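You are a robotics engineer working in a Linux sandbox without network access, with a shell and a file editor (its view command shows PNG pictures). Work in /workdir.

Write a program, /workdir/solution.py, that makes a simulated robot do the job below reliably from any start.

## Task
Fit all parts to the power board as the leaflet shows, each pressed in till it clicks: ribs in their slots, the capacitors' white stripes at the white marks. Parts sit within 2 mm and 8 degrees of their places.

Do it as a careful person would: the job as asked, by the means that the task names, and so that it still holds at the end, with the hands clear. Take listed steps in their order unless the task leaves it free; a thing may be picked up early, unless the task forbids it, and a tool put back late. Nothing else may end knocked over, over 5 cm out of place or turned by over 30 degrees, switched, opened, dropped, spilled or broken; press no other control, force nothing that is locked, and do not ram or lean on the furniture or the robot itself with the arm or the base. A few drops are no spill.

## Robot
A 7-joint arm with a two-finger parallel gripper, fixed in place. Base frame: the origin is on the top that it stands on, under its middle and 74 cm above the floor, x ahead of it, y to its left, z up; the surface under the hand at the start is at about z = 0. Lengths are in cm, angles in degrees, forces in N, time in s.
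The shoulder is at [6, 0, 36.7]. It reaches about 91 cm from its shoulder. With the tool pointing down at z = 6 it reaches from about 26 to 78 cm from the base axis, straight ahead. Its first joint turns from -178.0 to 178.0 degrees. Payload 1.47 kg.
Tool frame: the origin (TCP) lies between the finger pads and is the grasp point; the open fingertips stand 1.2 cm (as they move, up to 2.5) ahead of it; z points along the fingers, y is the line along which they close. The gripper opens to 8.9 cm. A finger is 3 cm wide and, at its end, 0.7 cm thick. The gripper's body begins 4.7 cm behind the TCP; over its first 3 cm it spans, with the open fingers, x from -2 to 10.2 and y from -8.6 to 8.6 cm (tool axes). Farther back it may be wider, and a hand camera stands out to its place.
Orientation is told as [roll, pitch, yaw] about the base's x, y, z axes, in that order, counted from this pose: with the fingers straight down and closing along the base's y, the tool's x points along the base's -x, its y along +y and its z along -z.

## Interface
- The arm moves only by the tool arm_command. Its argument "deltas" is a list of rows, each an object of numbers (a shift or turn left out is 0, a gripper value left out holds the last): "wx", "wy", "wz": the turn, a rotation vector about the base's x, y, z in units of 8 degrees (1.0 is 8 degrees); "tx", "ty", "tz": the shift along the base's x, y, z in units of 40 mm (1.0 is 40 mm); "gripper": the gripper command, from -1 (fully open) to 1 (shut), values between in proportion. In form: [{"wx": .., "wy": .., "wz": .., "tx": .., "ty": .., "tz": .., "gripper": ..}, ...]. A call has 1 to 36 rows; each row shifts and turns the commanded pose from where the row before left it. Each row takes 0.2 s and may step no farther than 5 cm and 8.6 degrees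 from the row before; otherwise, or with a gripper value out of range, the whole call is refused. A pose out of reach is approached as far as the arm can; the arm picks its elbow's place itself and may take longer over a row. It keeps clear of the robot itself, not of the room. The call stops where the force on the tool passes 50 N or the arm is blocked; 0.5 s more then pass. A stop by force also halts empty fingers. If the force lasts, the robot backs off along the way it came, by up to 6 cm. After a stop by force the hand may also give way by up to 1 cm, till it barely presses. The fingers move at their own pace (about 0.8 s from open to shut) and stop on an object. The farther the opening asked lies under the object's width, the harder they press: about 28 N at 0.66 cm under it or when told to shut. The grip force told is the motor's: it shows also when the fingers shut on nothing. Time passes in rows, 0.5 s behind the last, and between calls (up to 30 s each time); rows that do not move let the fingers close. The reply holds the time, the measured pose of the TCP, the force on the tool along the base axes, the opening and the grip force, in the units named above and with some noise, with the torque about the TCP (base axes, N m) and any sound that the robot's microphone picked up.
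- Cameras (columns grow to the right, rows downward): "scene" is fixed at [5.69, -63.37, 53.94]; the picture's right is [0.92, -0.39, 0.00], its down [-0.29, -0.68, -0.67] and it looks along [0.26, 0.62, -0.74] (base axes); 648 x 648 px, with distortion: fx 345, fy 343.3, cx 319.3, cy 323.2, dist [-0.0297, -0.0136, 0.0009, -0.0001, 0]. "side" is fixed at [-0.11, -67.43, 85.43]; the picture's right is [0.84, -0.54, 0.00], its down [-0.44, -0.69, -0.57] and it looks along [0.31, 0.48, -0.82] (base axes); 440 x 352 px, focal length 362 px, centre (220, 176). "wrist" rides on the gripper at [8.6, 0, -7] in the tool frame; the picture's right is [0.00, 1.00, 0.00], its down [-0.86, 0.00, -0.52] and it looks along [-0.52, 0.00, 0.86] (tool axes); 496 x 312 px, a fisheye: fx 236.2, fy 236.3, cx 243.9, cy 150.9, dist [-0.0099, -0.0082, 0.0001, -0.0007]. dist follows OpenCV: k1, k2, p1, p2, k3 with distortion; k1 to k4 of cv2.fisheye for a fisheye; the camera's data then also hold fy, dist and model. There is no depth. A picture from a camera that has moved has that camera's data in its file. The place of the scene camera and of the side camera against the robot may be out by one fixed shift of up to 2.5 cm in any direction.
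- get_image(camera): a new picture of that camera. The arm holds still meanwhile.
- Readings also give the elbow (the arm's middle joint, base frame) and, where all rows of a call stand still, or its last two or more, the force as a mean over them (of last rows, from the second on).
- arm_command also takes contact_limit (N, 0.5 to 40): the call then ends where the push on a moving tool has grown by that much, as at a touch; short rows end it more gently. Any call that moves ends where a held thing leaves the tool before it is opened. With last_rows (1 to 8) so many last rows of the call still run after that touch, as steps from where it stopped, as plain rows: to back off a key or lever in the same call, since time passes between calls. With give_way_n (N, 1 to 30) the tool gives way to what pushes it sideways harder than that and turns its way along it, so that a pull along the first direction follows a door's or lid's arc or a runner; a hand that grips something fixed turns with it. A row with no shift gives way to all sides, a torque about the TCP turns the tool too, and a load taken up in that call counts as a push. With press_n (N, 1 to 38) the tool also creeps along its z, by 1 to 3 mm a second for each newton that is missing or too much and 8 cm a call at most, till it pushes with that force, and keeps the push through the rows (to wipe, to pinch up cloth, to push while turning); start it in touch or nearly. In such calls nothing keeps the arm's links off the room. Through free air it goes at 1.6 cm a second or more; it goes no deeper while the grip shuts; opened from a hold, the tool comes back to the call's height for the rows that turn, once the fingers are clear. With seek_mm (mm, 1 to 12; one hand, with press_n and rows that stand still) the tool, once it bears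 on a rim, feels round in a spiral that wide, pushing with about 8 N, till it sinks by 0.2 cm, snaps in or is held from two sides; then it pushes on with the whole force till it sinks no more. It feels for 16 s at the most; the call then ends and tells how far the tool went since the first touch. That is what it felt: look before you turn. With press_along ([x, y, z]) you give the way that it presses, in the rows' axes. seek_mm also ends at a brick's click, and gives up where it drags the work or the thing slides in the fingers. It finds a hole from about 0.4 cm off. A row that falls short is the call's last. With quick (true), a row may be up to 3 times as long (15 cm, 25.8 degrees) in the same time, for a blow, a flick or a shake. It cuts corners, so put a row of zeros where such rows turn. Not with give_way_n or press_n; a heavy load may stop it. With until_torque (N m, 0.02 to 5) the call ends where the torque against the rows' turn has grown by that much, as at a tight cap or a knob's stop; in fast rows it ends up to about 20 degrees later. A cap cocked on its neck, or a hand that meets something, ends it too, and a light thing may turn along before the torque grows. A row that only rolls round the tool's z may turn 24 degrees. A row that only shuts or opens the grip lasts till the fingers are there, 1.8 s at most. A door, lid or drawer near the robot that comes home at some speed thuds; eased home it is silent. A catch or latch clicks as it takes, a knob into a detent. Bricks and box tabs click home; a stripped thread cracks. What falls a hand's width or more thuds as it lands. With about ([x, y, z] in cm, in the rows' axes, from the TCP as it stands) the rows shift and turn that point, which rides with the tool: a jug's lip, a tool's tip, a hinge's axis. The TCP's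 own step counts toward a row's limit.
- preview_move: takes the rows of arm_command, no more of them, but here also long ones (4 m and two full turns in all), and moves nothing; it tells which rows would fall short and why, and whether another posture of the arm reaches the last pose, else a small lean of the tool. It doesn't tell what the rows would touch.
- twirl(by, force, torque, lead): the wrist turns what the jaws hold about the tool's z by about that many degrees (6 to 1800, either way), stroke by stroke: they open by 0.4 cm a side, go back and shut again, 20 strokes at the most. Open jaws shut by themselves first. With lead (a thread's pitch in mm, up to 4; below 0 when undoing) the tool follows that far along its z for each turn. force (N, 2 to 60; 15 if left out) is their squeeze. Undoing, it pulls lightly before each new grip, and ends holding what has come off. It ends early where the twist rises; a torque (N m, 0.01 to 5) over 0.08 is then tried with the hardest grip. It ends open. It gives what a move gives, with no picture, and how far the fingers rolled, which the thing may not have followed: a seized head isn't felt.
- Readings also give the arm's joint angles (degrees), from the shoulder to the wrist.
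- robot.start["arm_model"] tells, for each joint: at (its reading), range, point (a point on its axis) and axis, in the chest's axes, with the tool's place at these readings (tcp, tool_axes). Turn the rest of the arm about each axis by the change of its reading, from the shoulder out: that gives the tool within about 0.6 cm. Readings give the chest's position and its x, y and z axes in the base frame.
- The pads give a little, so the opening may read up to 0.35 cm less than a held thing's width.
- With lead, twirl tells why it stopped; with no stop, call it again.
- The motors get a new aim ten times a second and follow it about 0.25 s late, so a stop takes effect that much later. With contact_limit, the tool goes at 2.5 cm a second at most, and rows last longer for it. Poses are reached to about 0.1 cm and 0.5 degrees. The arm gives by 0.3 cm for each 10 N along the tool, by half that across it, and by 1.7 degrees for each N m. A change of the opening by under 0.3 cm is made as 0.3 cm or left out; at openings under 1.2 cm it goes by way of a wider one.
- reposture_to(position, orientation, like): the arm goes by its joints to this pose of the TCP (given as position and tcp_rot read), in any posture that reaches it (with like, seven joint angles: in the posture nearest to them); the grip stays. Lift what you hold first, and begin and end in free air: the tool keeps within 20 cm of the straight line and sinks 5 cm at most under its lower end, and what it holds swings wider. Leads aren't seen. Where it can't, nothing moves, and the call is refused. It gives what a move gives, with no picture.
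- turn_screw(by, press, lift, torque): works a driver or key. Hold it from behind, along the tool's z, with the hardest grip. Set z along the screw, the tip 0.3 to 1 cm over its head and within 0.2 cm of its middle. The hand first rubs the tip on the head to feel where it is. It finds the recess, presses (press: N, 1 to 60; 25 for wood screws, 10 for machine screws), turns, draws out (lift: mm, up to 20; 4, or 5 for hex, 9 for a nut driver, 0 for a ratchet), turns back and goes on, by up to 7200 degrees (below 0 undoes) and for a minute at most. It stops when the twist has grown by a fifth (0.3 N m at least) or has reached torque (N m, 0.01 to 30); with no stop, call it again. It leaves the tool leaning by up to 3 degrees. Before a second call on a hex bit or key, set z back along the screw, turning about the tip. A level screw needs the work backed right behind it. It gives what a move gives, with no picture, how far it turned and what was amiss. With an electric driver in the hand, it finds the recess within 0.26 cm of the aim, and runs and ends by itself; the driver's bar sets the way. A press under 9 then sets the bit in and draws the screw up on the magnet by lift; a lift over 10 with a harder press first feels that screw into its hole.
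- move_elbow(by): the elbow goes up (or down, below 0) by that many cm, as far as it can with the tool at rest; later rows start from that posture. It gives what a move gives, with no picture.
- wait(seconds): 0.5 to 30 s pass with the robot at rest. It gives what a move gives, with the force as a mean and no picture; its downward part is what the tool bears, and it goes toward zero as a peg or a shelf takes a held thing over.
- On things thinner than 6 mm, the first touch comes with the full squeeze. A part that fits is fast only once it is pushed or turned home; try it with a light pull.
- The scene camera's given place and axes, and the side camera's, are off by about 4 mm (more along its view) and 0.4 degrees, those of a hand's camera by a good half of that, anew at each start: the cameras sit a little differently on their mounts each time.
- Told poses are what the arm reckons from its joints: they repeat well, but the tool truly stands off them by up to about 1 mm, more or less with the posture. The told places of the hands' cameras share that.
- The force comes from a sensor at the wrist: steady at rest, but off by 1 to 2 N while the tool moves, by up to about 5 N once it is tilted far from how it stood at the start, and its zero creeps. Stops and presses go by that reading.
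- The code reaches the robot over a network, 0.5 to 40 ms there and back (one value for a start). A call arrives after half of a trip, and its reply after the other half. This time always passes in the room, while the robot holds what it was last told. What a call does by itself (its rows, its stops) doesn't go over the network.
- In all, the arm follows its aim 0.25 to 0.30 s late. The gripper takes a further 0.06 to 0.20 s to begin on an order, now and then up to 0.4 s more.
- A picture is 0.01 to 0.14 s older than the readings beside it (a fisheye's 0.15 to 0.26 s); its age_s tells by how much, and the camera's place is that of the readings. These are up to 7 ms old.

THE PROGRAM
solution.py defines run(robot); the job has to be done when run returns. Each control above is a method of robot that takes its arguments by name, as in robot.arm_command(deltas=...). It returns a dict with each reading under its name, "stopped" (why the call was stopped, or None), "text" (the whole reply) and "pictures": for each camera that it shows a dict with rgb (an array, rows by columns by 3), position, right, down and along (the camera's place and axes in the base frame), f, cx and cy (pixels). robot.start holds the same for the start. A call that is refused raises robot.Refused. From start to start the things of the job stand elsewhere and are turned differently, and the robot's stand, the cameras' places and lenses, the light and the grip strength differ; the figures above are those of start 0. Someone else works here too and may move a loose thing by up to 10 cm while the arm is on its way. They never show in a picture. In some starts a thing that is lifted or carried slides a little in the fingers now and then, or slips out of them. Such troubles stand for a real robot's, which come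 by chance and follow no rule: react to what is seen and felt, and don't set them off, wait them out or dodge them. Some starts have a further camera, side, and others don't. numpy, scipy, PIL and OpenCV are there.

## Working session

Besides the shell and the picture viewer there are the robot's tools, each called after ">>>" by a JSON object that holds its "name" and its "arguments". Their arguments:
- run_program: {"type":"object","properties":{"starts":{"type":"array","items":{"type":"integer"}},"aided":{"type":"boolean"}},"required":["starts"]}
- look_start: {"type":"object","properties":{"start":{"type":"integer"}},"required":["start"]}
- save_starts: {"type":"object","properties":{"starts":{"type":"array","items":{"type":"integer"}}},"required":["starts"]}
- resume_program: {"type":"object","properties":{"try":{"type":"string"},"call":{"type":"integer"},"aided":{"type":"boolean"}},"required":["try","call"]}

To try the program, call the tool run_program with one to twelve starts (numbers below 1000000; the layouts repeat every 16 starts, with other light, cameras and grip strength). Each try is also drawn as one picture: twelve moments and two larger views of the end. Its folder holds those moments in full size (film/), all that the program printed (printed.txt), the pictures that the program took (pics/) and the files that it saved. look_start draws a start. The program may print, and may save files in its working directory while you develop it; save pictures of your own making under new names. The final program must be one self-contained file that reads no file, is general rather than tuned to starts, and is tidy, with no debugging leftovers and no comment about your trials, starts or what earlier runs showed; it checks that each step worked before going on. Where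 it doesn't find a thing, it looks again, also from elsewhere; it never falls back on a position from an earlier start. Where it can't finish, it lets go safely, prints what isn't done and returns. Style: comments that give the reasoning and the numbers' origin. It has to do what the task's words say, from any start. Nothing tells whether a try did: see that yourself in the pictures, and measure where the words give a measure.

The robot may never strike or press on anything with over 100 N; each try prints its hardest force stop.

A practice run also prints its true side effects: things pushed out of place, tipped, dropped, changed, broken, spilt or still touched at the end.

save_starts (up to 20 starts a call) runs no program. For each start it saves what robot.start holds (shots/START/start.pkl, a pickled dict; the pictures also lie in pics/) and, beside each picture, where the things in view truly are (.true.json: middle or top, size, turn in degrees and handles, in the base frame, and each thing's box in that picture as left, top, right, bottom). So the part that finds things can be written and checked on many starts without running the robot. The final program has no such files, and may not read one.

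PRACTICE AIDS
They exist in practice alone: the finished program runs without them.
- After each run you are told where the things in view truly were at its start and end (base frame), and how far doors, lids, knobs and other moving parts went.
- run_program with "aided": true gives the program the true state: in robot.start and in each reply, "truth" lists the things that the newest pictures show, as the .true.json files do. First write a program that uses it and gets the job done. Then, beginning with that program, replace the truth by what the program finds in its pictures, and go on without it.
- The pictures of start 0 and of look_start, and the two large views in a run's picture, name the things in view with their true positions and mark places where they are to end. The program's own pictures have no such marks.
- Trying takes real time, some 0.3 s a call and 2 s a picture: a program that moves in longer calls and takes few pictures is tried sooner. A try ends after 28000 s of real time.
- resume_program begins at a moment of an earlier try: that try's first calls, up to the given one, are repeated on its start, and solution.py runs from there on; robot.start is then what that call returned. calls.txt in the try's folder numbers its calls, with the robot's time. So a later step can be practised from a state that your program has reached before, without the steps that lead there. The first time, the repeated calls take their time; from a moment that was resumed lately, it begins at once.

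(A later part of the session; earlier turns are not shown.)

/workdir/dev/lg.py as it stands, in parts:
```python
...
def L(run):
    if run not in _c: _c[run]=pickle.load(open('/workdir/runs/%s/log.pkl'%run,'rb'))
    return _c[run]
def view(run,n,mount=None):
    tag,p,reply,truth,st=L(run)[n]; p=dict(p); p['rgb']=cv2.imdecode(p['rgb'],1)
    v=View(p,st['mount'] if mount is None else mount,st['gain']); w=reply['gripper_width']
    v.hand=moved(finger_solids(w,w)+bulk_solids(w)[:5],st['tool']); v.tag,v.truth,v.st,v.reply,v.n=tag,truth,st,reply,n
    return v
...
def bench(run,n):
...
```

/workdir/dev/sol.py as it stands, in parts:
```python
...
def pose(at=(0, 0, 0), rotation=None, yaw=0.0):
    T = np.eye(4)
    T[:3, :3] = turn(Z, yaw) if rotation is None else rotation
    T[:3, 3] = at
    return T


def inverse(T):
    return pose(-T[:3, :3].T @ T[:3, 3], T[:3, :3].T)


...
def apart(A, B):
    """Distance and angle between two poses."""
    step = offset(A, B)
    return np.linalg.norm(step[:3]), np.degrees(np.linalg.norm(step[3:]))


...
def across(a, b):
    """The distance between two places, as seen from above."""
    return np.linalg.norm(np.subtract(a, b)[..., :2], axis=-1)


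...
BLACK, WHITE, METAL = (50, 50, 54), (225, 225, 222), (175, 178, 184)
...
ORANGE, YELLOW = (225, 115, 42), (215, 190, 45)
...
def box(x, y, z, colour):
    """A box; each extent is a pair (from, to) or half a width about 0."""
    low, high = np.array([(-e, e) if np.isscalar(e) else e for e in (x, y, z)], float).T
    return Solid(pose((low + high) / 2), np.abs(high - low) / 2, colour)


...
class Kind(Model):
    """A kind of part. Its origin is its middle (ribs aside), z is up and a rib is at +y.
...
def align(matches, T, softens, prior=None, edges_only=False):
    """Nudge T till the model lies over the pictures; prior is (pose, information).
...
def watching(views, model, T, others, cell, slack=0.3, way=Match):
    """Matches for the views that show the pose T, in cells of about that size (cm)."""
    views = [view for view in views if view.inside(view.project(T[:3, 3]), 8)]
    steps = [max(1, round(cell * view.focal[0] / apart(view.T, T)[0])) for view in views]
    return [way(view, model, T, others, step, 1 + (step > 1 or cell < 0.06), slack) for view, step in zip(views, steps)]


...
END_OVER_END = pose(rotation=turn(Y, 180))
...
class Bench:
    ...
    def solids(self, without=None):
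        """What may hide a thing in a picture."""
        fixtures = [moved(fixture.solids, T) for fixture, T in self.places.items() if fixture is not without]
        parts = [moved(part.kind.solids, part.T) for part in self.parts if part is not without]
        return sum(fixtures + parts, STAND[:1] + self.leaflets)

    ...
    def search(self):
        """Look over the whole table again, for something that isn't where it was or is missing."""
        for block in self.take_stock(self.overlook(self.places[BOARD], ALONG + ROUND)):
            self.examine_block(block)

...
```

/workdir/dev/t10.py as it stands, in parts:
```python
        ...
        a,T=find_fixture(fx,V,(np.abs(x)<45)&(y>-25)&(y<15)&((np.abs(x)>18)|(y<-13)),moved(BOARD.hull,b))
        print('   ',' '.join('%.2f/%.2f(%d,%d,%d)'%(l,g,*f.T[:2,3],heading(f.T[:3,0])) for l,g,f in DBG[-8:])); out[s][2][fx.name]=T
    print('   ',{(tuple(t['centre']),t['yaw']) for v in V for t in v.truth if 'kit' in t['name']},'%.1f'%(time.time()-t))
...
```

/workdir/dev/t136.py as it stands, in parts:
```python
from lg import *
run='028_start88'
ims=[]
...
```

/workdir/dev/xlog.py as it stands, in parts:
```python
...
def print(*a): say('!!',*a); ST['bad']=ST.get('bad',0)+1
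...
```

View /workdir/v/m.png

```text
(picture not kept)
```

```bash
cd /workdir/dev; cat src/45_parts.py
```

```text
# --------------------------------------------------------------------- finding parts

class Blob:
    """Something of a part's colour that hasn't been made out."""

    def __init__(self, hue, place, strength):
        self.hue, self.place, self.strength = hue, place, strength
        self.solid = tube(*place[:2], (0, max(place[2] + 2, 3)), 2.4, GREY)
        self.real = strength > (0.2 if hue == "black" else 0.08)        # shadows pass for a weak black


class Part:
    """A part. sure: what it is and which way round are beyond doubt. studied: it's known well
    enough to be taken. doubted: how often a last look hasn't borne that out. socket: the
    one that it has been pressed into."""

    def __init__(self, kind, T, sure):
        self.kind, self.T, self.sure = kind, T, sure
        self.studied, self.doubted, self.socket = False, 0, None


def sightings(views, known, unreadable, centre, radius):
    """Blobs, strongest first: where the views agree on a colour that no known solid explains.

    unreadable(hue) gives the solids before which that colour means nothing.
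    """
    cell, model = 0.4 if radius < 20 else 0.6, Model(known)
    span = np.arange(-radius, radius, cell)
    points = centre * [1, 1, 0] + np.stack(np.meshgrid(span, span, np.arange(0.4, 6.8, cell), indexing="ij"), -1)
    votes, counts = np.zeros((2, len(HUES)) + points.shape[:3], np.float32)
    for view in views:
        whole, image = Patch(view), blur(view.image, 0.7)
        depth, faces = whole.render(model, np.eye(4))
        pixel = view.sample(np.arange(depth.size).reshape(depth.shape), points, 0)
        seen = view.open_sight().ravel()[pixel]
        seen &= np.linalg.norm(points - whole.origin, axis=-1) < depth.ravel()[pixel]
        per_cm = view.focal[0] / max(whole.origin[2], 12)
        for n, hue in enumerate(HUES):
            explained = hue_mask(model.colours, hue)[faces] & (faces >= 0)
            explained = grow(explained | np.isfinite(whole.depth_of(unreadable(hue))), 1 + 0.25 * per_cm)
            coloured = hue_mask(image, hue) & ~explained
            coloured = ~grow(~grow(coloured, 0.5 * per_cm), 0.5 * per_cm)       # over ribs, lids and sheen
            telling = seen & ~explained.ravel()[pixel]
            votes[n] += telling & coloured.ravel()[pixel]
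            counts[n] += telling
    blobs, shares = [], dict(zip(HUES, votes / (counts + 0.4)))
    shares["green"] = np.maximum(shares["green"], shares.pop("pure green"))
    for hue, share in shares.items():
        filled = ndimage.gaussian_filter(share ** 3, 0.7 / cell, mode="constant")
        peaks = (filled == ndimage.maximum_filter(filled, int(3 / cell))) & (filled > 0.04)
        blobs += [Blob(hue, place, strength) for place, strength in zip(points[peaks], filled[peaks])]
    return sorted(blobs, key=lambda blob: -blob.strength)


def watching(views, model, T, others, cell, slack=0.3, way=Match):
    """Matches for the views that show the pose T, in cells of about that size (cm)."""
    views = [view for view in views if view.inside(view.project(T[:3, 3]), 8)]
    steps = [max(1, round(cell * view.focal[0] / apart(view.T, T)[0])) for view in views]
    return [way(view, model, T, others, step, 1 + (step > 1 or cell < 0.06), slack) for view, step in zip(views, steps)]


def alike(kind, A, B):
    """Whether two poses come to the same. A lying capacitor may roll as it likes, and
    which end of a terminal block is its top is settled by screws_seen."""
    if kind is CAPACITOR and lean(A[:3, 2]) > 45:
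        return A[:3, 2] @ B[:3, 2] > 0.85
    same = [pose()] + [pose(yaw=180)] * kind.twofold + [END_OVER_END] * (kind in TERMINALS)
    return min(apart(A, B @ other)[1] for other in same) < 30


END_OVER_END = pose(rotation=turn(Y, 180))


def screws_seen(views, kind, T, others):
    """Above 0 where T has a terminal block's screws at the right end, below 0 if at the other.

    The least green fifth of an end is 0.2 as green as the rest with screws, 0.85 without.
    """
    strip = np.stack(np.meshgrid(np.linspace(-1, 1, 15) * (kind.half[0] - 0.25), np.linspace(-0.3, 0.3, 5), 1.5), -1)
    evidence = 0
    for view in views:
        facing = unit(view.T[:3, 3] - T[:3, 3]) @ T[:3, 2]
        points = carry(T, strip.reshape(-1, 3) * np.sign(facing))
        front = view.sample(Patch(view).depth_of(others + view.hand), points, 0)
        if abs(facing) > 0.35 and np.all(front > np.linalg.norm(points - view.T[:3, 3], axis=1) - 0.3):
            r, g, b = np.moveaxis(blur(view.image, 0.5), -1, 0)
            least, most = np.percentile(view.sample((2 * g - r - b) / (r + g + b + 20), points), (20, 85))
            if most > 0.25:
                evidence += np.sign(facing) * (abs(facing) - 0.25) * (0.58 - max(least, 0) / most)
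    return evidence


RESTING = [turn(Z, yaw) @ face for yaw in range(0, 360, 30)
           for face in (turn(X, 0), turn(X, 90), turn(X, -90), turn(X, 180), turn(Y, 90), turn(Y, -90))]
SPINS = {CAPACITOR: [turn(Z, yaw) @ turn(X, flip) for yaw in range(0, 360, 20) for flip in (0, 180)],
         CHOKE: [turn(Y, roll) for roll in range(0, 360, 30)]}
FITS = 0.48     # a part in its true pose has a share of 0.1 to 0.45, in a false one mostly over 0.55


def improve(guesses, matches, softens):
    """Align each guess (kind, pose); gives the distinct results as (kind, fit), best first."""
    fits, distinct = [], []
    for kind, T in guesses:
        for match in matches:
            match.model = kind
        fit = align(matches, T, softens)
        fit.left += 4 * max(-0.3 - carry(fit.T, kind.points)[:, 2].min(), 0)     # nothing sinks into the table
        fits.append((kind, fit))
    for kind, fit in sorted(fits, key=lambda f: f[1].left):
        if not any(kind is other and alike(kind, fit.T, kept.T) for other, kept in distinct):
            distinct.append((kind, fit))
    return distinct


def leading(fits, count):
    return [(kind, fit.T) for kind, fit in fits[:count]]


def rough_guesses(views, kinds, place, others, way):
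    """The likeliest kinds and poses near a place, from every way that they could rest."""
    anything = Kind("part", (2.7, 2.7, 2.3), kinds[0].hue, [tube(0, 0, (-2.3, 2.3), 2.7, GREY)], (0, 0, 0))
    matches = watching(views, anything, pose(place), others, 0.25, 0.5, way)
    guesses = [(kind, pose((*place[:2], max(place[2], np.abs(R[2]) @ kind.half)), R))
               for kind in kinds for R in RESTING]
    fits = improve(guesses, matches, (2, 1, 0.5))
    return leading(improve(leading(fits, 14), matches, np.repeat((1, 0.5, 0), 3)), 3)


def recognise(views, kinds, guesses, others):
    """The first guess has the outline right, but the part may be any way round within it.
    Gives the part that explains the views best and its share, or 1 if it can't be real."""
    kind, T = guesses[0]
    guesses = guesses + [(other, T @ pose(kind.core - R @ other.core, R))
                         for other in kinds if np.abs(other.half - kind.half).max() < 0.6
                         for R in SPINS.get(other, QUARTER_TURNS)
                         if abs(np.abs(R[2]) @ other.half - kind.half[2]) < 0.7]
    matches = [m for way in (Match, Outline) for m in watching(views, kind, T, others, 0.14, 0.6, way)]
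    fits = improve(leading(improve(guesses, matches, (0.5, 0)), 4), matches, (0.5, 0, 0, 0, 0))
    kind, T = leading(fits, 1)[0]
    sure = len(fits) == 1 or fits[1][1].left > fits[0][1].left + 0.4
    if kind in TERMINALS:
        screws = screws_seen(views, kind, T, others)
        T, sure = T if screws > 0 else T @ END_OVER_END, sure and abs(screws) > 0.07
    fit = align(watching(views, kind, T, others, 0.07), T, (0.5, 0, 0, 0))
    # A deep shadow or another black thing can pass for a relay, but never fits as sharply.
    real = -0.5 < fit.T[2, 3] < 8.5 and (fit.edges > 0.72 and fit.share < 0.38 if kind is RELAY else fit.edges > 0.3)
    return Part(kind, fit.T, sure and fit.share < FITS and fit.area > 6), fit.share if real else 1


def steadied(kind, T, floor):
    """The pose made exactly level, if it's within a fit's error of resting flat on the floor
    (a lying choke or card never does), else None."""
    k = np.abs(T[2, :3]).argmax()
    up, height = T[:3, k] * np.sign(T[2, k]), kind.half[k]
    if kind is CAPACITOR and k < 2:
        up = unit(Z - T[2, 2] * T[:3, 2])
    if lean(up) > 5 or abs(T[2, 3] - floor - height) > 0.3 or k < 2 and kind in (CHOKE, *CARDS):
        return None
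    return nudged(T, np.r_[0, 0, floor + height - T[2, 3], np.cross(up, Z)])


UNTURNED = belief([0.5, 0.5, 0.5, 0.05, 0.05, 0.05])
CLOSING_IN = (2, 1, 1, 0.5, 0, 0, 0)


def weighed(view, believed, seen, spread):
    """The shift from a believed place, whose covariance is spread, that one picture warrants;
    and how far the two lie apart across the line of sight. Along that line a picture tells next
    to nothing: a part that looks 3 % small seems 0.4 cm further off."""
    sight, shift = unit(believed - view.T[:3, 3]), seen - believed
    noise = 0.08 ** 2 * np.eye(3) + 0.6 ** 2 * np.outer(sight, sight)
    return spread @ np.linalg.solve(spread + noise, shift), np.linalg.norm(np.cross(sight, shift))
```

```bash
cd /workdir/dev; sed -n 1,147p src/10_models.py; sed -n 160,222p src/10_models.py; grep -h -E "TAKE (orange|yellow) fuse" ../runs/0[12]*/log.txt | grep -v "FINAL" | wc -l; grep -E "TAKE (orange|yellow) fuse|TAKE (control|driver) card" ../runs/0[12]*/log.txt | grep -v "FINAL" | grep -v start88 | cut -c9-140
```

```text
# --------------------------------------------------------------------------- models
# The sizes were measured in close pictures of the things. Colours are as the camera
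# shows them on a face turned to the light, in a picture where the table reads TABLE.

TABLE = np.array([120.0, 134.0, 152.0])
BLACK, WHITE, METAL = (50, 50, 54), (225, 225, 222), (175, 178, 184)
GREY, NEST, RESIST, COPPER = (150, 153, 168), (122, 124, 138), (45, 100, 65), (180, 110, 50)
BLUE, GREEN, RED = (45, 70, 170), (70, 170, 85), (175, 48, 52)
ORANGE, YELLOW = (225, 115, 42), (215, 190, 45)


class Solid:
    """A box or, with a bore, a tube round its own z (a cylinder if the bore is 0)."""

    def __init__(self, T, half, colour, bore=None):
        self.T, self.half, self.colour, self.bore = T, np.array(half, float), colour, bore
        self.turned = not np.allclose(T[:3, :3], np.eye(3))

    def placed(self, T):
        return Solid(T @ self.T, self.half, self.colour, self.bore)

    def hit(self, origin, rays):
        """For rays (3 x ...) from an origin: how far each goes, and which face it meets."""
        o = [origin[k] - self.T[k, 3] for k in range(3)]
        if self.turned:
            R = self.T[:3, :3].astype(np.float32)
            o = [sum(R[j, k] * o[j] for j in range(3)) for k in range(3)]
            rays = np.tensordot(R.T, rays, 1)
        o = [np.float32(v) for v in o]
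        half = self.half.astype(np.float32)
        near, far = [], []
        for k in (range(3) if self.bore is None else (2,)):
            per = 1 / (rays[k] + np.float32(1e-12))
            mid, span = -o[k] * per, half[k] * np.abs(per)
            near.append(mid - span)
            far.append(mid + span)
        if self.bore is None:
            t = np.maximum(np.maximum(near[0], near[1]), near[2])
            met = t < np.minimum(np.minimum(far[0], far[1]), far[2])
            face = np.where(t == near[2], 2, t == near[1])
        else:
            flat = rays[0] ** 2 + rays[1] ** 2 + np.float32(1e-12)
            mid = -(o[0] * rays[0] + o[1] * rays[1]) / flat
            miss = (o[0] * rays[1] - o[1] * rays[0]) ** 2 / flat     # squared, from the axis
            if np.all(flat < 1e-9):
                mid, miss = near[0], o[0] ** 2 + o[1] ** 2
            outer = np.sqrt(np.maximum(half[0] ** 2 - miss, 0) / flat)
            inner = np.sqrt(np.maximum(np.float32(self.bore) ** 2 - miss, 0) / flat)
            t = np.maximum(near[0], mid - outer)
            in_bore = np.abs(t - mid) < inner
            face = np.where(in_bore, 1, 2 * (t == near[0]))
            t = np.where(in_bore, mid + inner, t)
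            met = t < np.minimum(far[0], mid + outer)
        return np.where(met & (t > 0), t, np.float32(np.inf)), face


def box(x, y, z, colour):
    """A box; each extent is a pair (from, to) or half a width about 0."""
    low, high = np.array([(-e, e) if np.isscalar(e) else e for e in (x, y, z)], float).T
    return Solid(pose((low + high) / 2), np.abs(high - low) / 2, colour)


def tube(x, y, z, radius, colour, bore=0.0):
    return Solid(pose((x, y, (z[0] + z[1]) / 2)), (radius, radius, (z[1] - z[0]) / 2), colour, bore)


def moved(solids, T):
    return [s.placed(T) for s in solids]


def skin(solids, spacing):
    """Points all over the outside of the solids' boxes."""
    points = []
    for s in solids:
        grid = np.array(list(itertools.product(*[np.linspace(-1, 1, int(2 * h / spacing) + 2) for h in s.half])))
        grid = grid[np.abs(grid).max(1) > 0.999]
        if s.bore is not None:
            grid[:, :2] /= np.maximum(np.hypot(grid[:, :1], grid[:, 1:2]), 1)
        points.append(carry(s.T, grid * s.half))
    return np.vstack(points)


class Model:
    """Solids, with a number and a colour for each one's three faces."""

    def __init__(self, solids):
        self.solids = solids
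        self.corners = np.array([carry(s.T, CORNERS * s.half) for s in solids])
        self.faces = np.arange(3 * len(solids)).reshape(-1, 3)
        self.colours = np.repeat([s.colour for s in solids], 3, axis=0).astype(np.float32)


BANDS = 4       # a lying capacitor's side has so many shades, from its flank to its crest


class Kind(Model):
    """A kind of part. Its origin is its middle (ribs aside), z is up and a rib is at +y.

    half: half its size. hue: the colour that gives it away, that of its first solid, whose
    middle is core. foot: half the size of what goes into a socket, and how deep it goes.
    rib: the rib's x. twofold: it fits either way round.
    """

    def __init__(self, name, half, hue, solids, foot, rib=None, twofold=False):
        super().__init__(solids)
        self.name, self.half, self.hue, self.core = name, np.array(half, float), hue, solids[0].T[:3, 3]
        self.points = skin(solids, 0.8)
        self.foot, self.depth, self.rib, self.twofold = foot[:2], foot[2], rib, twofold
        # On so small a thing, faces of one colour that look the same way are equally bright.
        sorts = [(solid.colour, solid.bore is None) for solid in solids]
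        self.faces = self.faces[[sorts.index(sort) for sort in sorts]]
        self.colours = np.vstack([self.colours, [self.colours[0]] * BANDS])


def capacitor_solids():
    """The sleeve, the lid, the stripe with its tab over the rim and three dashes, and two pins."""
    return [tube(0, 0, (-2.1, 2.42), 1.46, BLUE), tube(0, 0, (-2.1, 2.49), 1.38, BLUE),
            tube(0, 0, (2.4, 2.5), 1.15, METAL),
            box(0.53, (-1.48, -1.3), (-1.95, 2.47), WHITE), box(0.47, (-1.45, -0.85), (2.4, 2.52), WHITE),
            *[box(0.08, (-1.49, -1.4), (z - 0.28, z + 0.28), BLACK) for z in (-0.95, 0.23, 1.41)],
            *[box(0.09, (y - 0.08, y + 0.08), (-2.5, -2.1), METAL) for y in (-0.5, 0.5)]]


def choke_solids():
    ring = [tube(0, 0, (-0.42, 0.42), 1.72, COPPER, bore=0.84), tube(0, 0, (-0.7, 0.7), 1.6, COPPER, bore=0.8)]
    pins = [box((x - 0.08, x + 0.08), (y - 0.08, y + 0.08), (-2.4, -1.97), METAL)
            for x in (-1.33, 1.33) for y in (-0.41, 0.41)]
    return [*moved(ring, pose((0, 0, 0.6), turn(X, 90))), box(1.88, 1.0, (-1.97, -1.11), BLACK), *pins]


def relay_solids():
    """The case, the rib, four blades, and the lettering on top as three pale strips."""
    blades = [box((x - 0.31, x + 0.31), (y - 0.05, y + 0.05), (-1.9, -0.98), METAL)
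              for x in (-0.81, 0.81) for y in (-0.6, 0.6)]
    words = [box(x, y, (1.8, 1.87), (135, 135, 137))
             for x, y in ((0.7, (0.05, 0.38)), ((-1, -0.14), (-0.45, -0.12)), ((0.14, 1), (-0.45, -0.12)))]
    return [box(1.39, 1.19, (-0.98, 1.86), BLACK), box(0.18, (1.1, 1.42), (-0.96, 1.79), WHITE), *blades, *words]


def card_solids(colour):
    """The card, its plug, the chip on its front and the rib on the plug's back."""
    return [box(2.57, 0.1, (-1.07, 2.3), colour), box(2.2, 0.35, (-2.3, -1.07), BLACK),
            box(0.95, (-0.4, 0), (-0.47, 0.73), BLACK), box((-1.35, -1.05), (0.35, 0.55), (-2.3, -1.15), GREY)]




CAPACITOR = Kind("capacitor", (1.5, 1.5, 2.5), "blue", capacitor_solids(), (1.5, 1.5, 1.33))
CHOKE = Kind("ring choke", (1.9, 1.0, 2.4), "copper", choke_solids(), (1.9, 1.0, 1.07), twofold=True)
RELAY = Kind("relay", (1.4, 1.2, 1.9), "black", relay_solids(), (1.4, 1.2, 1.65), rib=0.0)
CONTROL, DRIVER = (Kind(name, (2.6, 0.35, 2.3), hue, card_solids(colour), (2.2, 0.35, 0.9), rib=-1.2)
                   for name, hue, colour in (("control card", "blue", BLUE), ("driver card", "red", RED)))
FUSE_20, FUSE_40 = (Kind(name, (1.45, 0.4, 1.7), hue, fuse_solids(colour), (1.45, 0.4, 1.86), twofold=True)
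                    for name, hue, colour in (("yellow fuse", "yellow", YELLOW), ("orange fuse", "copper", ORANGE)))
SHORT, LONG = (Kind(name, (0.5 * ways + 0.12, 0.65, 1.5), "green", terminal_solids(ways),
                    (0.5 * ways + 0.12, 0.65, 1.08), rib=0.0)
               for name, ways in (("short terminal block", 2), ("long terminal block", 3)))
CARDS, TERMINALS = (CONTROL, DRIVER), (SHORT, LONG)
KINDS = (CAPACITOR, CHOKE, RELAY, CONTROL, DRIVER, FUSE_20, FUSE_40, SHORT, LONG)
HUES = sorted({kind.hue for kind in KINDS}) + ["pure green"]


class Socket:
    """A socket of the board or a nest of a kitting block; floor is its pose in their frame.

    Its walls are 0.2 thick and leave 0.08 of play each side.
    """

    def __init__(self, kind, floor, colour, fitted=True):
        self.kind, self.floor = kind, floor
        self.seat = floor @ pose((0, 0, kind.half[2]))      # the pose of a part that is home
        (a, b), z = np.add(kind.foot, 0.08), (0, kind.depth)
        if kind is CAPACITOR:
            solids = [tube(0, 0, z, a + 0.27, colour, bore=a - 0.02)]
            hull, shade = tube(0, 0, z, a + 0.27, colour), tube(0, 0, (0, 0.02), a, colour)
            marks = [box(0.48, (-1.87, -1.61), (0, z[1] + 0.02), WHITE), box(0.5, (-2.46, -1.94), 0.01, WHITE)]
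        else:
            backs = [a] if kind.rib is None else [(-a, kind.rib - 0.21), (kind.rib + 0.21, a)]
            solids = [box((s * a, s * (a + 0.2)), b + 0.2, z, colour) for s in (-1, 1)]
            solids += [box(a, (-b - 0.2, -b), z, colour)] + [box(x, (b, b + 0.2), z, colour) for x in backs]
            hull, shade = box(a + 0.2, b + 0.2, z, colour), box(a, b, 0.02, colour)
            marks = [box(a, b, 0.02, BLACK)]
            marks += [box((x - 0.25, x + 0.25), 0.1, 0.05, METAL) for x in (-0.46 * a, 0.46 * a)]
        self.solids = moved(solids + (marks if fitted else [shade]), floor)
        self.hull = hull.placed(floor)


class Fixture(Model):
    """The board or a kitting block. Its origin is on the table, under its middle."""

    def __init__(self, name, frame, sockets):
        super().__init__(frame + [solid for socket in sockets for solid in socket.solids])
        self.name, self.frame, self.sockets = name, frame, sockets
        self.hull = frame + [socket.hull for socket in sockets]


def on_board(kind, x, y, colour):
    return Socket(kind, pose((x, y, 2.4)), colour)


def on_block(kind, x, y, yaw=0):
    return Socket(kind, pose((x, y, 0.9), yaw=yaw), NEST, fitted=False)


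# The board as the leaflet draws it, capacitors at the back, its sockets in the leaflet's order.
BOARD = Fixture("board", [box(13.4, 8.1, (0, 0.6), METAL), box(12, 7.3, (2.2, 2.4), RESIST),
                          box((-12.95, -11.5), 8.1, (2.2, 2.64), METAL), box((11.5, 12.95), 8.1, (2.2, 2.64), METAL)],
                [*[on_board(CAPACITOR, x, 4.8, BLACK) for x in (-9.2, -5.0, -0.8, 3.4)],
27
014_start3/log.txt: 242 TAKE driver card at [32. 20.  3.] cost 6.0 w 0.2 mg 0.60 lean 15->15 table[12. 46.] up
014_start3/log.txt: 267 TAKE driver card at [12. 46.  2.] cost 5.1 w 5.1 mg 0.60 lean 0->0 table[12. 46.] up
014_start3/log.txt: 288 TAKE driver card at [12. 46.  2.] cost 5.1 w 5.1 mg 0.60 lean 0->0 table[12. 46.] up
014_start3/log.txt: 305 TAKE driver card at [12. 46.  2.] cost 5.1 w 5.1 mg 0.60 lean 0->0 table[12. 46.] up
014_start3/log.txt: 322 TAKE driver card at [12. 46.  2.] cost 5.1 w 5.1 mg 0.60 lean 0->0 table[12. 46.] up
014_start3/log.txt: 338 TAKE driver card at [12. 46.  2.] cost 5.1 w 5.1 mg 0.60 lean 0->0 table[12. 46.] up
014_start3/log.txt: 354 TAKE driver card at [12. 46.  2.] cost 5.1 w 5.1 mg 0.60 lean 0->0 table[12. 46.] up
014_start3/log.txt: 371 TAKE driver card at [12. 46.  2.] cost 5.1 w 5.1 mg 0.60 lean 0->0 table[12. 46.] up
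014_start3/log.txt: 387 TAKE driver card at [12. 46.  2.] cost 5.1 w 5.1 mg 0.60 lean 0->0 table[12. 46.] up
014_start3/log.txt: 404 TAKE driver card at [12. 46.  2.] cost 5.1 w 5.1 mg 0.60 lean 0->0 table[12. 46.] up
014_start3/log.txt: 420 TAKE driver card at [12. 46.  2.] cost 5.1 w 5.1 mg 0.60 lean 0->0 table[12. 46.] up
014_start3/log.txt: 437 TAKE driver card at [12. 46.  2.] cost 5.1 w 5.1 mg 0.60 lean 0->0 table[12. 46.] up
014_start6/log.txt: 457 TAKE driver card at [ 16. -28.   3.] cost 6.4 w 5.1 mg 0.60 lean 30->30 table[ 46. -10.] up
014_start6/log.txt: 480 TAKE driver card at [ 46. -10.   2.] cost 5.6 w 5.1 mg 0.60 lean 15->15 table[ 46. -10.] up
014_start6/log.txt: 498 TAKE driver card at [ 46. -10.   2.] cost 5.6 w 5.1 mg 0.60 lean 15->15 table[ 46. -10.] up
014_start6/log.txt: 515 TAKE driver card at [ 46. -10.   2.] cost 5.6 w 5.1 mg 0.60 lean 15->15 table[ 46. -10.] up
014_start6/log.txt: 534 TAKE driver card at [ 46. -10.   2.] cost 5.6 w 5.1 mg 0.60 lean 15->15 table[ 46. -10.] up
014_start6/log.txt: 550 TAKE driver card at [ 46. -10.   2.] cost 5.6 w 5.1 mg 0.60 lean 15->15 table[ 46. -10.] up
014_start6/log.txt: 567 TAKE driver card at [ 46. -10.   2.] cost 5.6 w 5.1 mg 0.60 lean 15->15 table[ 46. -10.] up
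014_start6/log.txt: 584 TAKE driver card at [ 46. -10.   2.] cost 5.6 w 5.1 mg 0.60 lean 15->15 table[ 46. -10.] up
014_start6/log.txt: 601 TAKE driver card at [ 46. -10.   2.] cost 5.6 w 5.1 mg 0.60 lean 15->15 table[ 46. -10.] up
014_start6/log.txt: 618 TAKE driver card at [ 46. -10.   2.] cost 5.6 w 5.1 mg 0.60 lean 15->15 table[ 46. -10.] up
014_start6/log.txt: 635 TAKE driver card at [ 46. -10.   2.] cost 5.6 w 5.1 mg 0.60 lean 15->15 table[ 46. -10.] up
014_start6/log.txt: 652 TAKE driver card at [ 46. -10.   2.] cost 5.6 w 5.1 mg 0.60 lean 15->15 table[ 46. -10.] up
017_start31/log.txt: 984 TAKE control card at [ 33. -34.   4.] cost 14.0 w 4.4 mg 0.40 lean 17->15 table[54. -3.] lying
021_start31/log.txt:1025 TAKE control card at [55. -3.  0.] cost 13.7 w 4.6 mg 0.25 lean 3->0 table[54. -3.] lying
021_start31/log.txt:1061 TAKE control card at [55. -3.  0.] cost 13.7 w 4.6 mg 0.25 lean 3->0 table[54. -3.] lying
021_start31/log.txt:1096 TAKE control card at [55. -3.  0.] cost 13.7 w 4.6 mg 0.25 lean 3->0 table[54. -3.] lying
021_start31/log.txt:1130 TAKE control card at [55. -3.  0.] cost 13.7 w 4.6 mg 0.25 lean 3->0 table[54. -3.] lying
021_start31/log.txt:1165 TAKE control card at [55. -3.  0.] cost 13.7 w 4.6 mg 0.25 lean 3->0 table[54. -3.] lying
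021_start31/log.txt:1199 TAKE control card at [55. -3.  0.] cost 13.7 w 4.6 mg 0.25 lean 3->0 table[54. -3.] lying
021_start31/log.txt:1233 TAKE control card at [55. -3.  0.] cost 13.5 w 4.6 mg 0.25 lean 3->0 table[54. -3.] lying
021_start31/log.txt:1267 TAKE control card at [54. -3.  0.] cost 13.5 w 4.6 mg 0.25 lean 3->0 table[54. -3.] lying
021_start31/log.txt:1301 TAKE control card at [54. -3.  0.] cost 15.3 w 4.4 mg 0.25 lean 15->15 table[54. -3.] lying
021_start31/log.txt:1334 TAKE control card at [55. -3.  0.] cost 15.3 w 4.4 mg 0.25 lean 15->15 table[54. -3.] lying
021_start31/log.txt:1368 TAKE control card at [55. -3.  0.] cost 13.7 w 4.6 mg 0.25 lean 3->0 table[54. -3.] lying
021_start31/log.txt:1403 TAKE control card at [55. -3.  0.] cost 15.3 w 4.4 mg 0.25 lean 15->15 table[54. -3.] lying
021_start31/log.txt:1436 TAKE control card at [54. -3.  0.] cost 15.3 w 4.4 mg 0.25 lean 15->15 table[54. -3.] lying
021_start31/log.txt:1470 TAKE control card at [55. -3.  0.] cost 13.7 w 4.6 mg 0.25 lean 3->0 table[54. -3.] lying
021_start31/log.txt:1505 TAKE control card at [55. -3.  0.] cost 13.7 w 4.6 mg 0.25 lean 3->0 table[54. -3.] lying
021_start31/log.txt:1539 TAKE control card at [55. -3.  0.] cost 15.3 w 4.4 mg 0.25 lean 15->15 table[54. -3.] lying
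021_start31/log.txt:1572 TAKE control card at [55. -3.  0.] cost 13.7 w 4.6 mg 0.25 lean 3->0 table[54. -3.] lying
021_start31/log.txt:1606 TAKE control card at [55. -3.  0.] cost 13.7 w 4.6 mg 0.25 lean 3->0 table[54. -3.] lying
021_start31/log.txt:1638 TAKE control card at [55. -3.  0.] cost 15.3 w 4.4 mg 0.25 lean 15->15 table[54. -3.] lying
021_start31/log.txt:1670 TAKE control card at [55. -3.  0.] cost 14.3 w 4.6 mg 0.25 lean 3->0 table[ 56. -15.] lying
022_start31/log.txt:1026 TAKE control card at [55. -3.  0.] cost 13.3 w 4.6 mg 0.25 lean 3->0 table[ 64. -33.] lying
022_start31/log.txt:1063 TAKE control card at [ 64. -33.   3.] cost 8.8 w 5.1 mg 0.25 lean 49->45 table[54. -3.] up
028_start91/log.txt:1606 TAKE orange fuse at [ 31. -23.   0.] cost 14.9 w 2.9 mg 0.25 lean 6->0 table[52. -6.] lying
028_start91/log.txt:1650 TAKE orange fuse at [51. -8.  0.] cost 10.8 w 2.9 mg 0.40 lean 0->0 table[52. -6.] lying
028_start91/log.txt:1696 TAKE orange fuse at [52. -6.  0.] cost 10.0 w 2.9 mg 0.25 lean 60->30 table[52. -6.] up
028_start91/log.txt:1766 TAKE orange fuse at [53. -6.  0.] cost 10.7 w 2.9 mg 0.40 lean 0->0 table[52. -6.] lying
028_start91/log.txt:1802 TAKE orange fuse at [52. -8.  0.] cost 10.8 w 2.9 mg 0.40 lean 0->0 table[52. -6.] lying
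028_start91/log.txt:1847 TAKE orange fuse at [51. -8.  0.] cost 11.2 w 2.9 mg 0.60 lean 0->0 table[52. -6.] lying
028_start91/log.txt:1890 TAKE orange fuse at [51. -6.  0.] cost 11.2 w 2.9 mg 0.60 lean 0->0 table[52. -6.] lying
028_start91/log.txt:1921 TAKE orange fuse at [51. -6.  0.] cost 10.0 w 2.9 mg 0.25 lean 60->30 table[52. -6.] up
```

```bash
cd /workdir/dev; sed -n 75,340p src/20_vision.py
```

```text
        angle = np.arctan2(side, p[..., 2])
        radius = np.minimum(angle, 1.5) if self.fisheye else np.tan(np.minimum(angle, 1.0))
        return p[..., :2] * (radius * self.stretch(radius ** 2) / side)[..., None] * self.focal + self.centre

    def rays(self, u, v):
        """Unit rays through pixels, in the base frame."""
        x, y = (u - self.centre[0]) / self.focal[0], (v - self.centre[1]) / self.focal[1]
        seen = radius = np.maximum(np.hypot(x, y), 1e-9)
        for _ in range(3):
            radius = seen / self.stretch(radius ** 2)
        angle = radius if self.fisheye else np.arctan(radius)
        side = np.sin(angle) / seen
        return np.stack([x * side, y * side, np.cos(angle)], -1) @ self.T[:3, :3].T

    def inside(self, uv, border=2):
        """Whether pixels lie in the picture; the fisheye's goes black 1 radian off its axis."""
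        height, width = self.rgb.shape[:2]
        ok = np.all((uv >= border) & (uv <= np.array([width, height]) - 1 - border), -1)
        off_axis = np.linalg.norm((uv - self.centre) / self.focal, axis=-1)
        return ok & (off_axis < (0.97 if self.fisheye else 1.3))

    def open_sight(self):
        """The pixels that show the room, well clear of the hand."""
        whole = Patch(self)
        return whole.valid & ~grow(np.isfinite(whole.depth_of(self.hand)), 8)

    def sample(self, image, points, outside=np.nan):
        """An image's values where points appear in it."""
        uv = self.project(points)
        u, v = np.moveaxis(np.clip(uv + 0.5, 0, np.subtract(image.shape[::-1], 1)).astype(int), -1, 0)
        return np.where(self.inside(uv), image[v, u], outside)


class Patch:
    """A window of a view round some points, in cells of `step` pixels with `fine` rays a side."""

    def __init__(self, view, points=None, margin=0, step=1, fine=1):
        self.view, self.step, self.fine = view, step, fine
        size = np.array(view.rgb.shape[1::-1])
        uv = np.array([0 * size, size]) if points is None else view.project(points.reshape(-1, 3))
        self.low = np.clip(uv.min(0) - margin, 0, size - 4 * step).astype(int)
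        cells = np.maximum((np.minimum(uv.max(0) + margin, size) - self.low) // step, 4).astype(int)
        (u0, v0), (u1, v1) = self.low, self.low + cells * step
        self.size = tuple(cells)
        self.image = self.shrink(view.rgb[v0:v1, u0:u1] * np.float32(view.gain))
        self.origin = view.T[:3, 3]
        grid = self.grid(1)
        self.valid = view.inside(np.stack(grid, -1))
        self.centre_rays = view.rays(*grid)
        rays = view.rays(*self.grid(fine)) if fine > 1 else self.centre_rays
        self.rays = np.ascontiguousarray(np.moveaxis(rays, -1, 0), np.float32)

    def grid(self, fine):
        return np.meshgrid(*[low - 0.5 + (np.arange(n * fine) + 0.5) * self.step / fine
                             for low, n in zip(self.low, self.size)])

    def shrink(self, image):
        return cv2.resize(image, self.size, interpolation=cv2.INTER_AREA)

    def render(self, model, T):
        """The depth of the model along each ray, and the number of the face met (-1: none)."""
        back = inverse(T)
        origin = carry(back, self.origin)
        rays = np.tensordot(back[:3, :3].astype(np.float32), self.rays, 1)
        uv = (self.view.project(carry(T, model.corners)) - self.low + 0.5) * self.fine / self.step
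        low, high = uv.min(1), uv.max(1)
        bulge = 1 + 0.1 * (high - low).max(1, keepdims=True)    # the lens bends long edges
        windows = np.maximum(np.hstack([low - bulge, high + bulge]), 0).astype(int)
        depth = np.full(rays.shape[1:], np.inf, np.float32)
        faces = np.full(rays.shape[1:], -1)
        for n, (solid, (u0, v0, u1, v1)) in enumerate(zip(model.solids, windows)):
            so_far = depth[v0:v1, u0:u1]
            if so_far.size:
                t, face = solid.hit(origin, rays[:, v0:v1, u0:u1])
                nearer = t < so_far
                np.copyto(so_far, t, where=nearer)
                np.copyto(faces[v0:v1, u0:u1], model.faces[n][face], where=nearer)
        if model is CAPACITOR:
            side = faces == 0
            upward = T[2, :2] @ (origin[:2, None] + rays[:2, side] * depth[side]) / model.half[0]
            faces[side] = len(model.colours) - 1 - np.clip(upward * BANDS, 0, BANDS - 1).astype(int)
        return depth, faces

    def nearest(self, depth):
        """The least depth in each cell."""
        if self.fine == 1:
            return depth
        return cv2.erode(depth, np.ones((self.fine, self.fine), np.uint8), anchor=(0, 0))[::self.fine, ::self.fine]

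    def depth_of(self, solids):
        if not solids:
            return np.full(self.valid.shape, np.inf, np.float32)
        return self.nearest(self.render(Model(solids), np.eye(4))[0])


class Match(Patch):
    """A patch made ready for laying a model over it near the pose T.

    others: solids that may hide it. slack: how far (cm) it may be from T.
    """

    def __init__(self, view, model, T, others=(), step=1, fine=1, slack=0.3):
        self.range = np.linalg.norm(T[:3, 3] - view.T[:3, 3])
        self.cell = step * self.range / view.focal[0]       # cm to a cell, at the thing
        super().__init__(view, carry(T, model.corners), step * (4 + slack / self.cell), step, fine)
        self.model = model
        hand = self.depth_of(view.hand)         # the fingers may also be behind what they hold
        self.front = cv2.erode(np.minimum(self.depth_of(list(others)), hand), np.ones((3, 3), np.uint8))
        self.valid &= ~grow(hand < self.range - 4, 2 / step)
        # What lies behind the thing is guessed from round it, but never from its own colour.
        covered = np.isfinite(self.nearest(self.render(model, T)[0]))
        if isinstance(model, Kind):
            covered |= hue_mask(self.image, model.hue) & np.isinf(self.front)
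        covered = grow(covered, max(1, 2 / step))
        self.behind = np.where(covered[..., None], fill(self.image, ~covered & self.valid, 1.5), self.image)
        # How many cells a ray's turn moves its picture, to the right and downward.
        r = self.centre_rays
        down, right = np.gradient(r, axis=0), np.gradient(r, axis=1)
        self.per_turn = [n / np.sum(n * d, -1, keepdims=True)
                         for n, d in ((np.cross(down, r), right), (np.cross(right, r), down))]

    def paint(self, faces):
        """The picture that the model would give, each face as bright as it is seen to be."""
        nominal = self.model.colours
        colours = np.vstack([0.75 * nominal, np.zeros((1, 3), np.float32)])
        on = faces >= 0
        which = faces[on]
        rows, columns = np.nonzero(on)
        rows, columns = rows // self.fine, columns // self.fine
        seen = self.visible[rows, columns].astype(np.float32)
        count = np.bincount(which, seen, len(nominal))[:, None] + 0.5 * self.fine ** 2
        rest = self.behind * (1 - self.shrink(on.astype(np.float32)))[..., None]
        softness = 0.8 / self.step      # the lens's own blur is about 0.8 pixels
        for _ in range(2):
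            left = (self.image - blur(self.shrink(colours[faces]) + rest, softness))[rows, columns]
            change = np.stack([np.bincount(which, left[:, c] * seen, len(nominal)) for c in range(3)], 1)
            wanted = colours[:-1] + change / count
            # Shade and sheen change a face's brightness and pale it, but leave its hue.
            lit = nominal * np.clip(np.sum(wanted * nominal, 1) / np.sum(nominal ** 2, 1), 0.25, 1.5)[:, None]
            play = 3 + 0.16 * lit.mean(1, keepdims=True)
            colours[:-1] = np.clip(wanted, lit - play, lit + 1.3 * play)
        return blur(self.shrink(colours[faces]) + rest, softness)

    def compare(self, T, soften=0.0, edges_only=False):
        """Gauss-Newton terms (H, g) for nudging T, and the areas of misfit that Fit tells of."""
        depth, faces = self.render(self.model, T)
        depth = self.nearest(depth)
        on = np.isfinite(depth)
        reach = 2 * int(2.5 + 2 * soften) + 1
        depth = np.where(on, depth, cv2.erode(depth, np.ones((reach, reach), np.uint8)))
        self.visible = self.valid & (self.front > np.minimum(depth, 1e3) - 0.15) | self.valid & np.isinf(depth)
        painted = self.paint(faces)
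        error = (self.image - painted) * self.visible[..., None]
        hidden = self.valid & ~self.visible
        bare = self.misfit(self.image - self.behind)
        left = np.where(hidden, bare, self.misfit(error))
        own = self.visible & np.isfinite(depth)         # the model's cells and a rim round them
        a, b = (np.array(slopes_of(blur(image, 0.6)))[:, own].ravel() for image in (painted, self.image))
        sums = np.array([left.sum(), left[own].sum(), bare[own].sum(), on[own].sum(), a @ b, a @ a, b @ b])
        if soften:
            error, painted = blur(error, soften), blur(painted, soften)
        if edges_only:
            error = error - blur(error, 3 + 2 * soften)
        slopes = slopes_of(painted)
        use = own & (np.sum(slopes[0] ** 2 + slopes[1] ** 2, -1) > 4)
        error, far = error[use], depth[use][:, None]
        arm = self.origin + self.centre_rays[use] * far - T[:3, 3]
        flows = [np.hstack([d[use], np.cross(arm, d[use])]) / far for d in self.per_turn]
        weight = 1 - self.misfit(error)
        J = -sum(s[use][:, :, None] * f[:, None, :] for s, f in zip(slopes, flows)).reshape(-1, 6)
        # Neighbouring cells err alike, so each counts as if its noise were 60 levels.
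        weighted = J.T * np.repeat(weight, error.shape[1]) / 60.0 ** 2
        return weighted @ J, weighted @ error.ravel(), sums * self.cell ** 2

    def details(self, T, rim):
        """The fine detail of the model and of the picture, and the cells rim cm inside the model's outline."""
        self.compare(T)
        faces = self.render(self.model, T)[1]
        inner = self.visible & ~grow(self.shrink(np.float32(faces < 0)) > 0.5, rim / self.cell)
        shades = self.model.colours * np.resize(np.float32([0.6, 0.6, 1]), len(self.model.colours))[:, None]
        images = [np.log(image + 20) for image in (blur(self.shrink(shades[faces]), 0.8), self.image)]
        return *[image - blur(image, 0.7 / self.cell) for image in images], inner

    def slid_into_place(self, T, within):
        """T shifted along the table, by up to so many cm, to where the details agree best.
        Rows of rims offer many false fits, which small steps never get out of."""
        model, picture, inner = self.details(T, 0.3)
        n = int(within / self.cell) + 1
        picture = np.pad(picture * self.visible[..., None], [(n, n), (n, n), (0, 0)])
        best = cv2.minMaxLoc(cv2.matchTemplate(picture, model * inner[..., None], cv2.TM_CCORR))[3]
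        middle = np.array([axis[inner].mean() for axis in self.grid(1)]) if inner.any() else self.low
        rays = np.array([self.view.rays(*uv) for uv in (middle, middle + (np.array(best) - n) * self.step)])
        before, after = rays / rays[:, 2:] * (T[2, 3] + 2 - self.origin[2])
        return shifted(T, after - before)

    @staticmethod
    def misfit(error):
        """0 to 1 for each cell: half at an error of 30 levels."""
        square = np.mean(error ** 2, -1)
        return square / (square + 30.0 ** 2)


class Outline(Match):
    """A match by the part's colour and by black alone. Shade and sheen can't mislead it,
    so it finds its way from further off."""

    def __init__(self, view, model, T, others, *sizes):
        super().__init__(view, model, T, others, *sizes)
        (u0, v0), (u1, v1) = self.low, self.low + np.multiply(self.size, self.step)
        self.image = self.shrink(self.marks(blur(view.image[v0:v1, u0:u1], 0.6)))
        known = Model(list(others))
        faces = self.render(known, np.eye(4))[1]
        explained = self.shrink(self.marks(known.colours)[faces] * (faces >= 0)[..., None])
        self.behind = self.image * (cv2.dilate(explained, np.ones((3, 3), np.uint8)) > 0)

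    def marks(self, image):
        own, black = hue_mask(image, self.model.hue), hue_mask(image, "black")
        return np.float32(np.stack([70 * own, 30 * black], -1))

    def paint(self, faces):
        on = np.float32(faces >= 0)
        marks = self.shrink(self.marks(self.model.colours)[faces] * on[..., None])
        return blur(marks + self.behind * (1 - self.shrink(on))[..., None], 0.5)


class Fit:
    """A pose with its information matrix. left: the area (square cm) that stays unexplained.
    area: how much of the model is in sight. share: its misfit, against the bare background's.
    edges: how well the model's edges and the picture's agree, as a correlation."""

    def __init__(self, T, H, areas):
        self.T, self.H, self.left, self.area = T, H, areas[0], areas[3]
        self.share = (areas[1] + 0.1) / (areas[2] + 0.1)
        self.edges = areas[4] / np.sqrt(areas[5] * areas[6] + 1)


def belief(sigmas, axes=np.eye(3)):
    """The information matrix of standard errors (3 in cm, 3 in degrees) along given axes."""
    both = np.kron(np.eye(2), axes)
    return both @ np.diag(1 / np.r_[sigmas[:3], np.radians(sigmas[3:])] ** 2) @ both.T


def align(matches, T, softens, prior=None, edges_only=False):
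    """Nudge T till the model lies over the pictures; prior is (pose, information).

    Edges that don't match yet make the steps fall short, so steps that keep going the
    same way are lengthened.
    """
    boost, last = 1, None
    for soften in softens:
        terms = [m.compare(T, soften, edges_only) for m in matches] or [(np.zeros((6, 6)), np.zeros(6), np.zeros(7))]
        seen, g, areas = (sum(t) for t in zip(*terms))
        H = belief([1, 1, 1, 30, 30, 30])
        if prior is not None:
            H, g = H + prior[1], g + prior[1] @ offset(prior[0], T)
        step = np.linalg.solve(H + seen, g)
        if last is not None:
            onward = (step @ seen @ last) / (last @ seen @ last + 1e-9)
            boost = min(2 * boost, 8) if onward > 0.6 else max(boost / 2, 1) if onward > 0 else 1
        last, step = step, np.linalg.solve(H + seen / boost, g)
        T = nudged(T, step / max(1, np.linalg.norm(step[:3]) / 0.8, np.linalg.norm(step[3:]) / 0.35))
    return Fit(T, seen, areas)
```

```bash
cd /workdir/dev; cat > t137.py <<'E'
from lg import *
import re,lg
sets=[]
for run in('028_start88','028_start91'):
    for l in open('../runs/%s/log.txt'%run):
        m=re.search(r'EXAMINE.*#(\d+)-(\d+) orang',l)
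        if m:
            a,b=int(m[1]),int(m[2]); st=L(run)[b+1][4]
            ps=[p for p in st['parts'] if p[0]=='orange fuse' and p[3] is None]
            c=np.array(eval(re.sub(r'\.\s+',',',l[l.index('['):l.index(']')+1].replace('[ ','['))))
            p=min(ps,key=lambda p:across(p[1][:3,3],c))
            if p[1][2,3]<2.2:
                vs=[view(run,n) for n in range(a,b+1)]; bn=bench(run,b+1); part=min(bn.parts,key=lambda q:apart(q.T,p[1])[0])
                sets.append((run,a,vs,p[1],bn.solids(without=part)))
print(len(sets)); pickle.dump(sets,open('fusesets.pkl','wb'))
def kind(z0,bx,bw,zb=-1.7,hx=1.44,top=1.7): return Kind('orange fuse',(1.45,.4,1.7),'copper',[box(hx,.4,(z0,top),ORANGE),*[box((x-bw,x+bw),.04,(zb,z0),METAL) for x in(-bx,bx)]],(1.45,.4,1.86),twofold=True)
use=[sets[0],sets[1]]+sets[10:]
for z0 in(-.05,-.25,-.35,-.45,-.55):
    k=kind(z0,.8,.4); row=[]
    for run,a,vs,T,oth in use:
        ms=watching(vs,k,T,oth,.07,.8); c=pose((0,0,.82))
        fs=[align(ms,S,(1,1,.5,0,0,0,0)) for S in(T,T@c@END_OVER_END@inverse(pose((0,0,(z0+1.7)/2))))]
        row.append('%.2f/%.2f'%(fs[0].left,fs[1].left))
    print(z0,*row)
print([s[1] for s in use])
E
python3 t137.py
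```

```text
28
-0.05 2.40/2.76 2.29/2.54 4.00/4.87 3.99/5.30 3.63/4.83 3.59/3.76 2.47/3.00 3.03/3.02 2.30/2.77 2.54/2.93 5.52/6.20 7.84/10.82 5.84/6.59 6.20/9.16 5.67/8.30 5.06/7.52 6.16/6.77 4.81/7.52 5.69/8.55 5.73/8.38
-0.25 1.88/2.63 1.73/2.41 2.98/3.92 3.37/4.64 3.05/4.26 3.11/3.06 2.06/2.92 2.51/2.44 1.84/2.71 2.06/2.26 4.49/5.01 6.64/9.51 5.42/6.06 5.02/8.13 4.39/7.32 3.73/6.51 4.94/5.27 3.59/6.73 4.41/7.34 4.29/7.18
-0.35 1.77/2.64 1.57/2.42 2.57/3.59 3.04/4.37 2.72/4.04 2.98/2.82 1.95/2.98 2.29/2.19 1.71/2.75 1.86/1.98 3.99/4.37 5.96/8.82 5.24/5.76 4.10/7.52 3.76/6.75 3.24/6.05 4.33/4.30 2.85/6.14 3.77/6.75 3.72/6.70
-0.45 1.79/2.71 1.56/2.47 2.39/3.43 3.03/4.30 2.67/3.94 2.95/2.80 2.06/3.11 2.24/2.07 1.78/2.86 1.81/1.84 3.77/3.71 5.52/8.43 4.93/5.25 3.61/7.16 3.40/6.47 2.78/5.86 4.20/3.93 2.31/5.68 3.33/6.45 3.29/6.41
-0.55 1.87/2.80 1.69/2.58 2.58/3.53 3.15/4.47 2.88/4.10 3.16/3.01 2.22/3.27 2.46/2.28 1.95/3.01 1.97/1.95 4.14/3.99 5.85/8.50 5.13/5.33 3.82/7.22 3.60/6.72 2.81/5.95 4.39/4.11 2.55/5.70 3.47/6.64 3.42/6.56
[132, 136, 173, 178, 182, 186, 191, 196, 201, 206, 210, 166, 173, 178, 183, 192, 197, 202, 207, 212]
```

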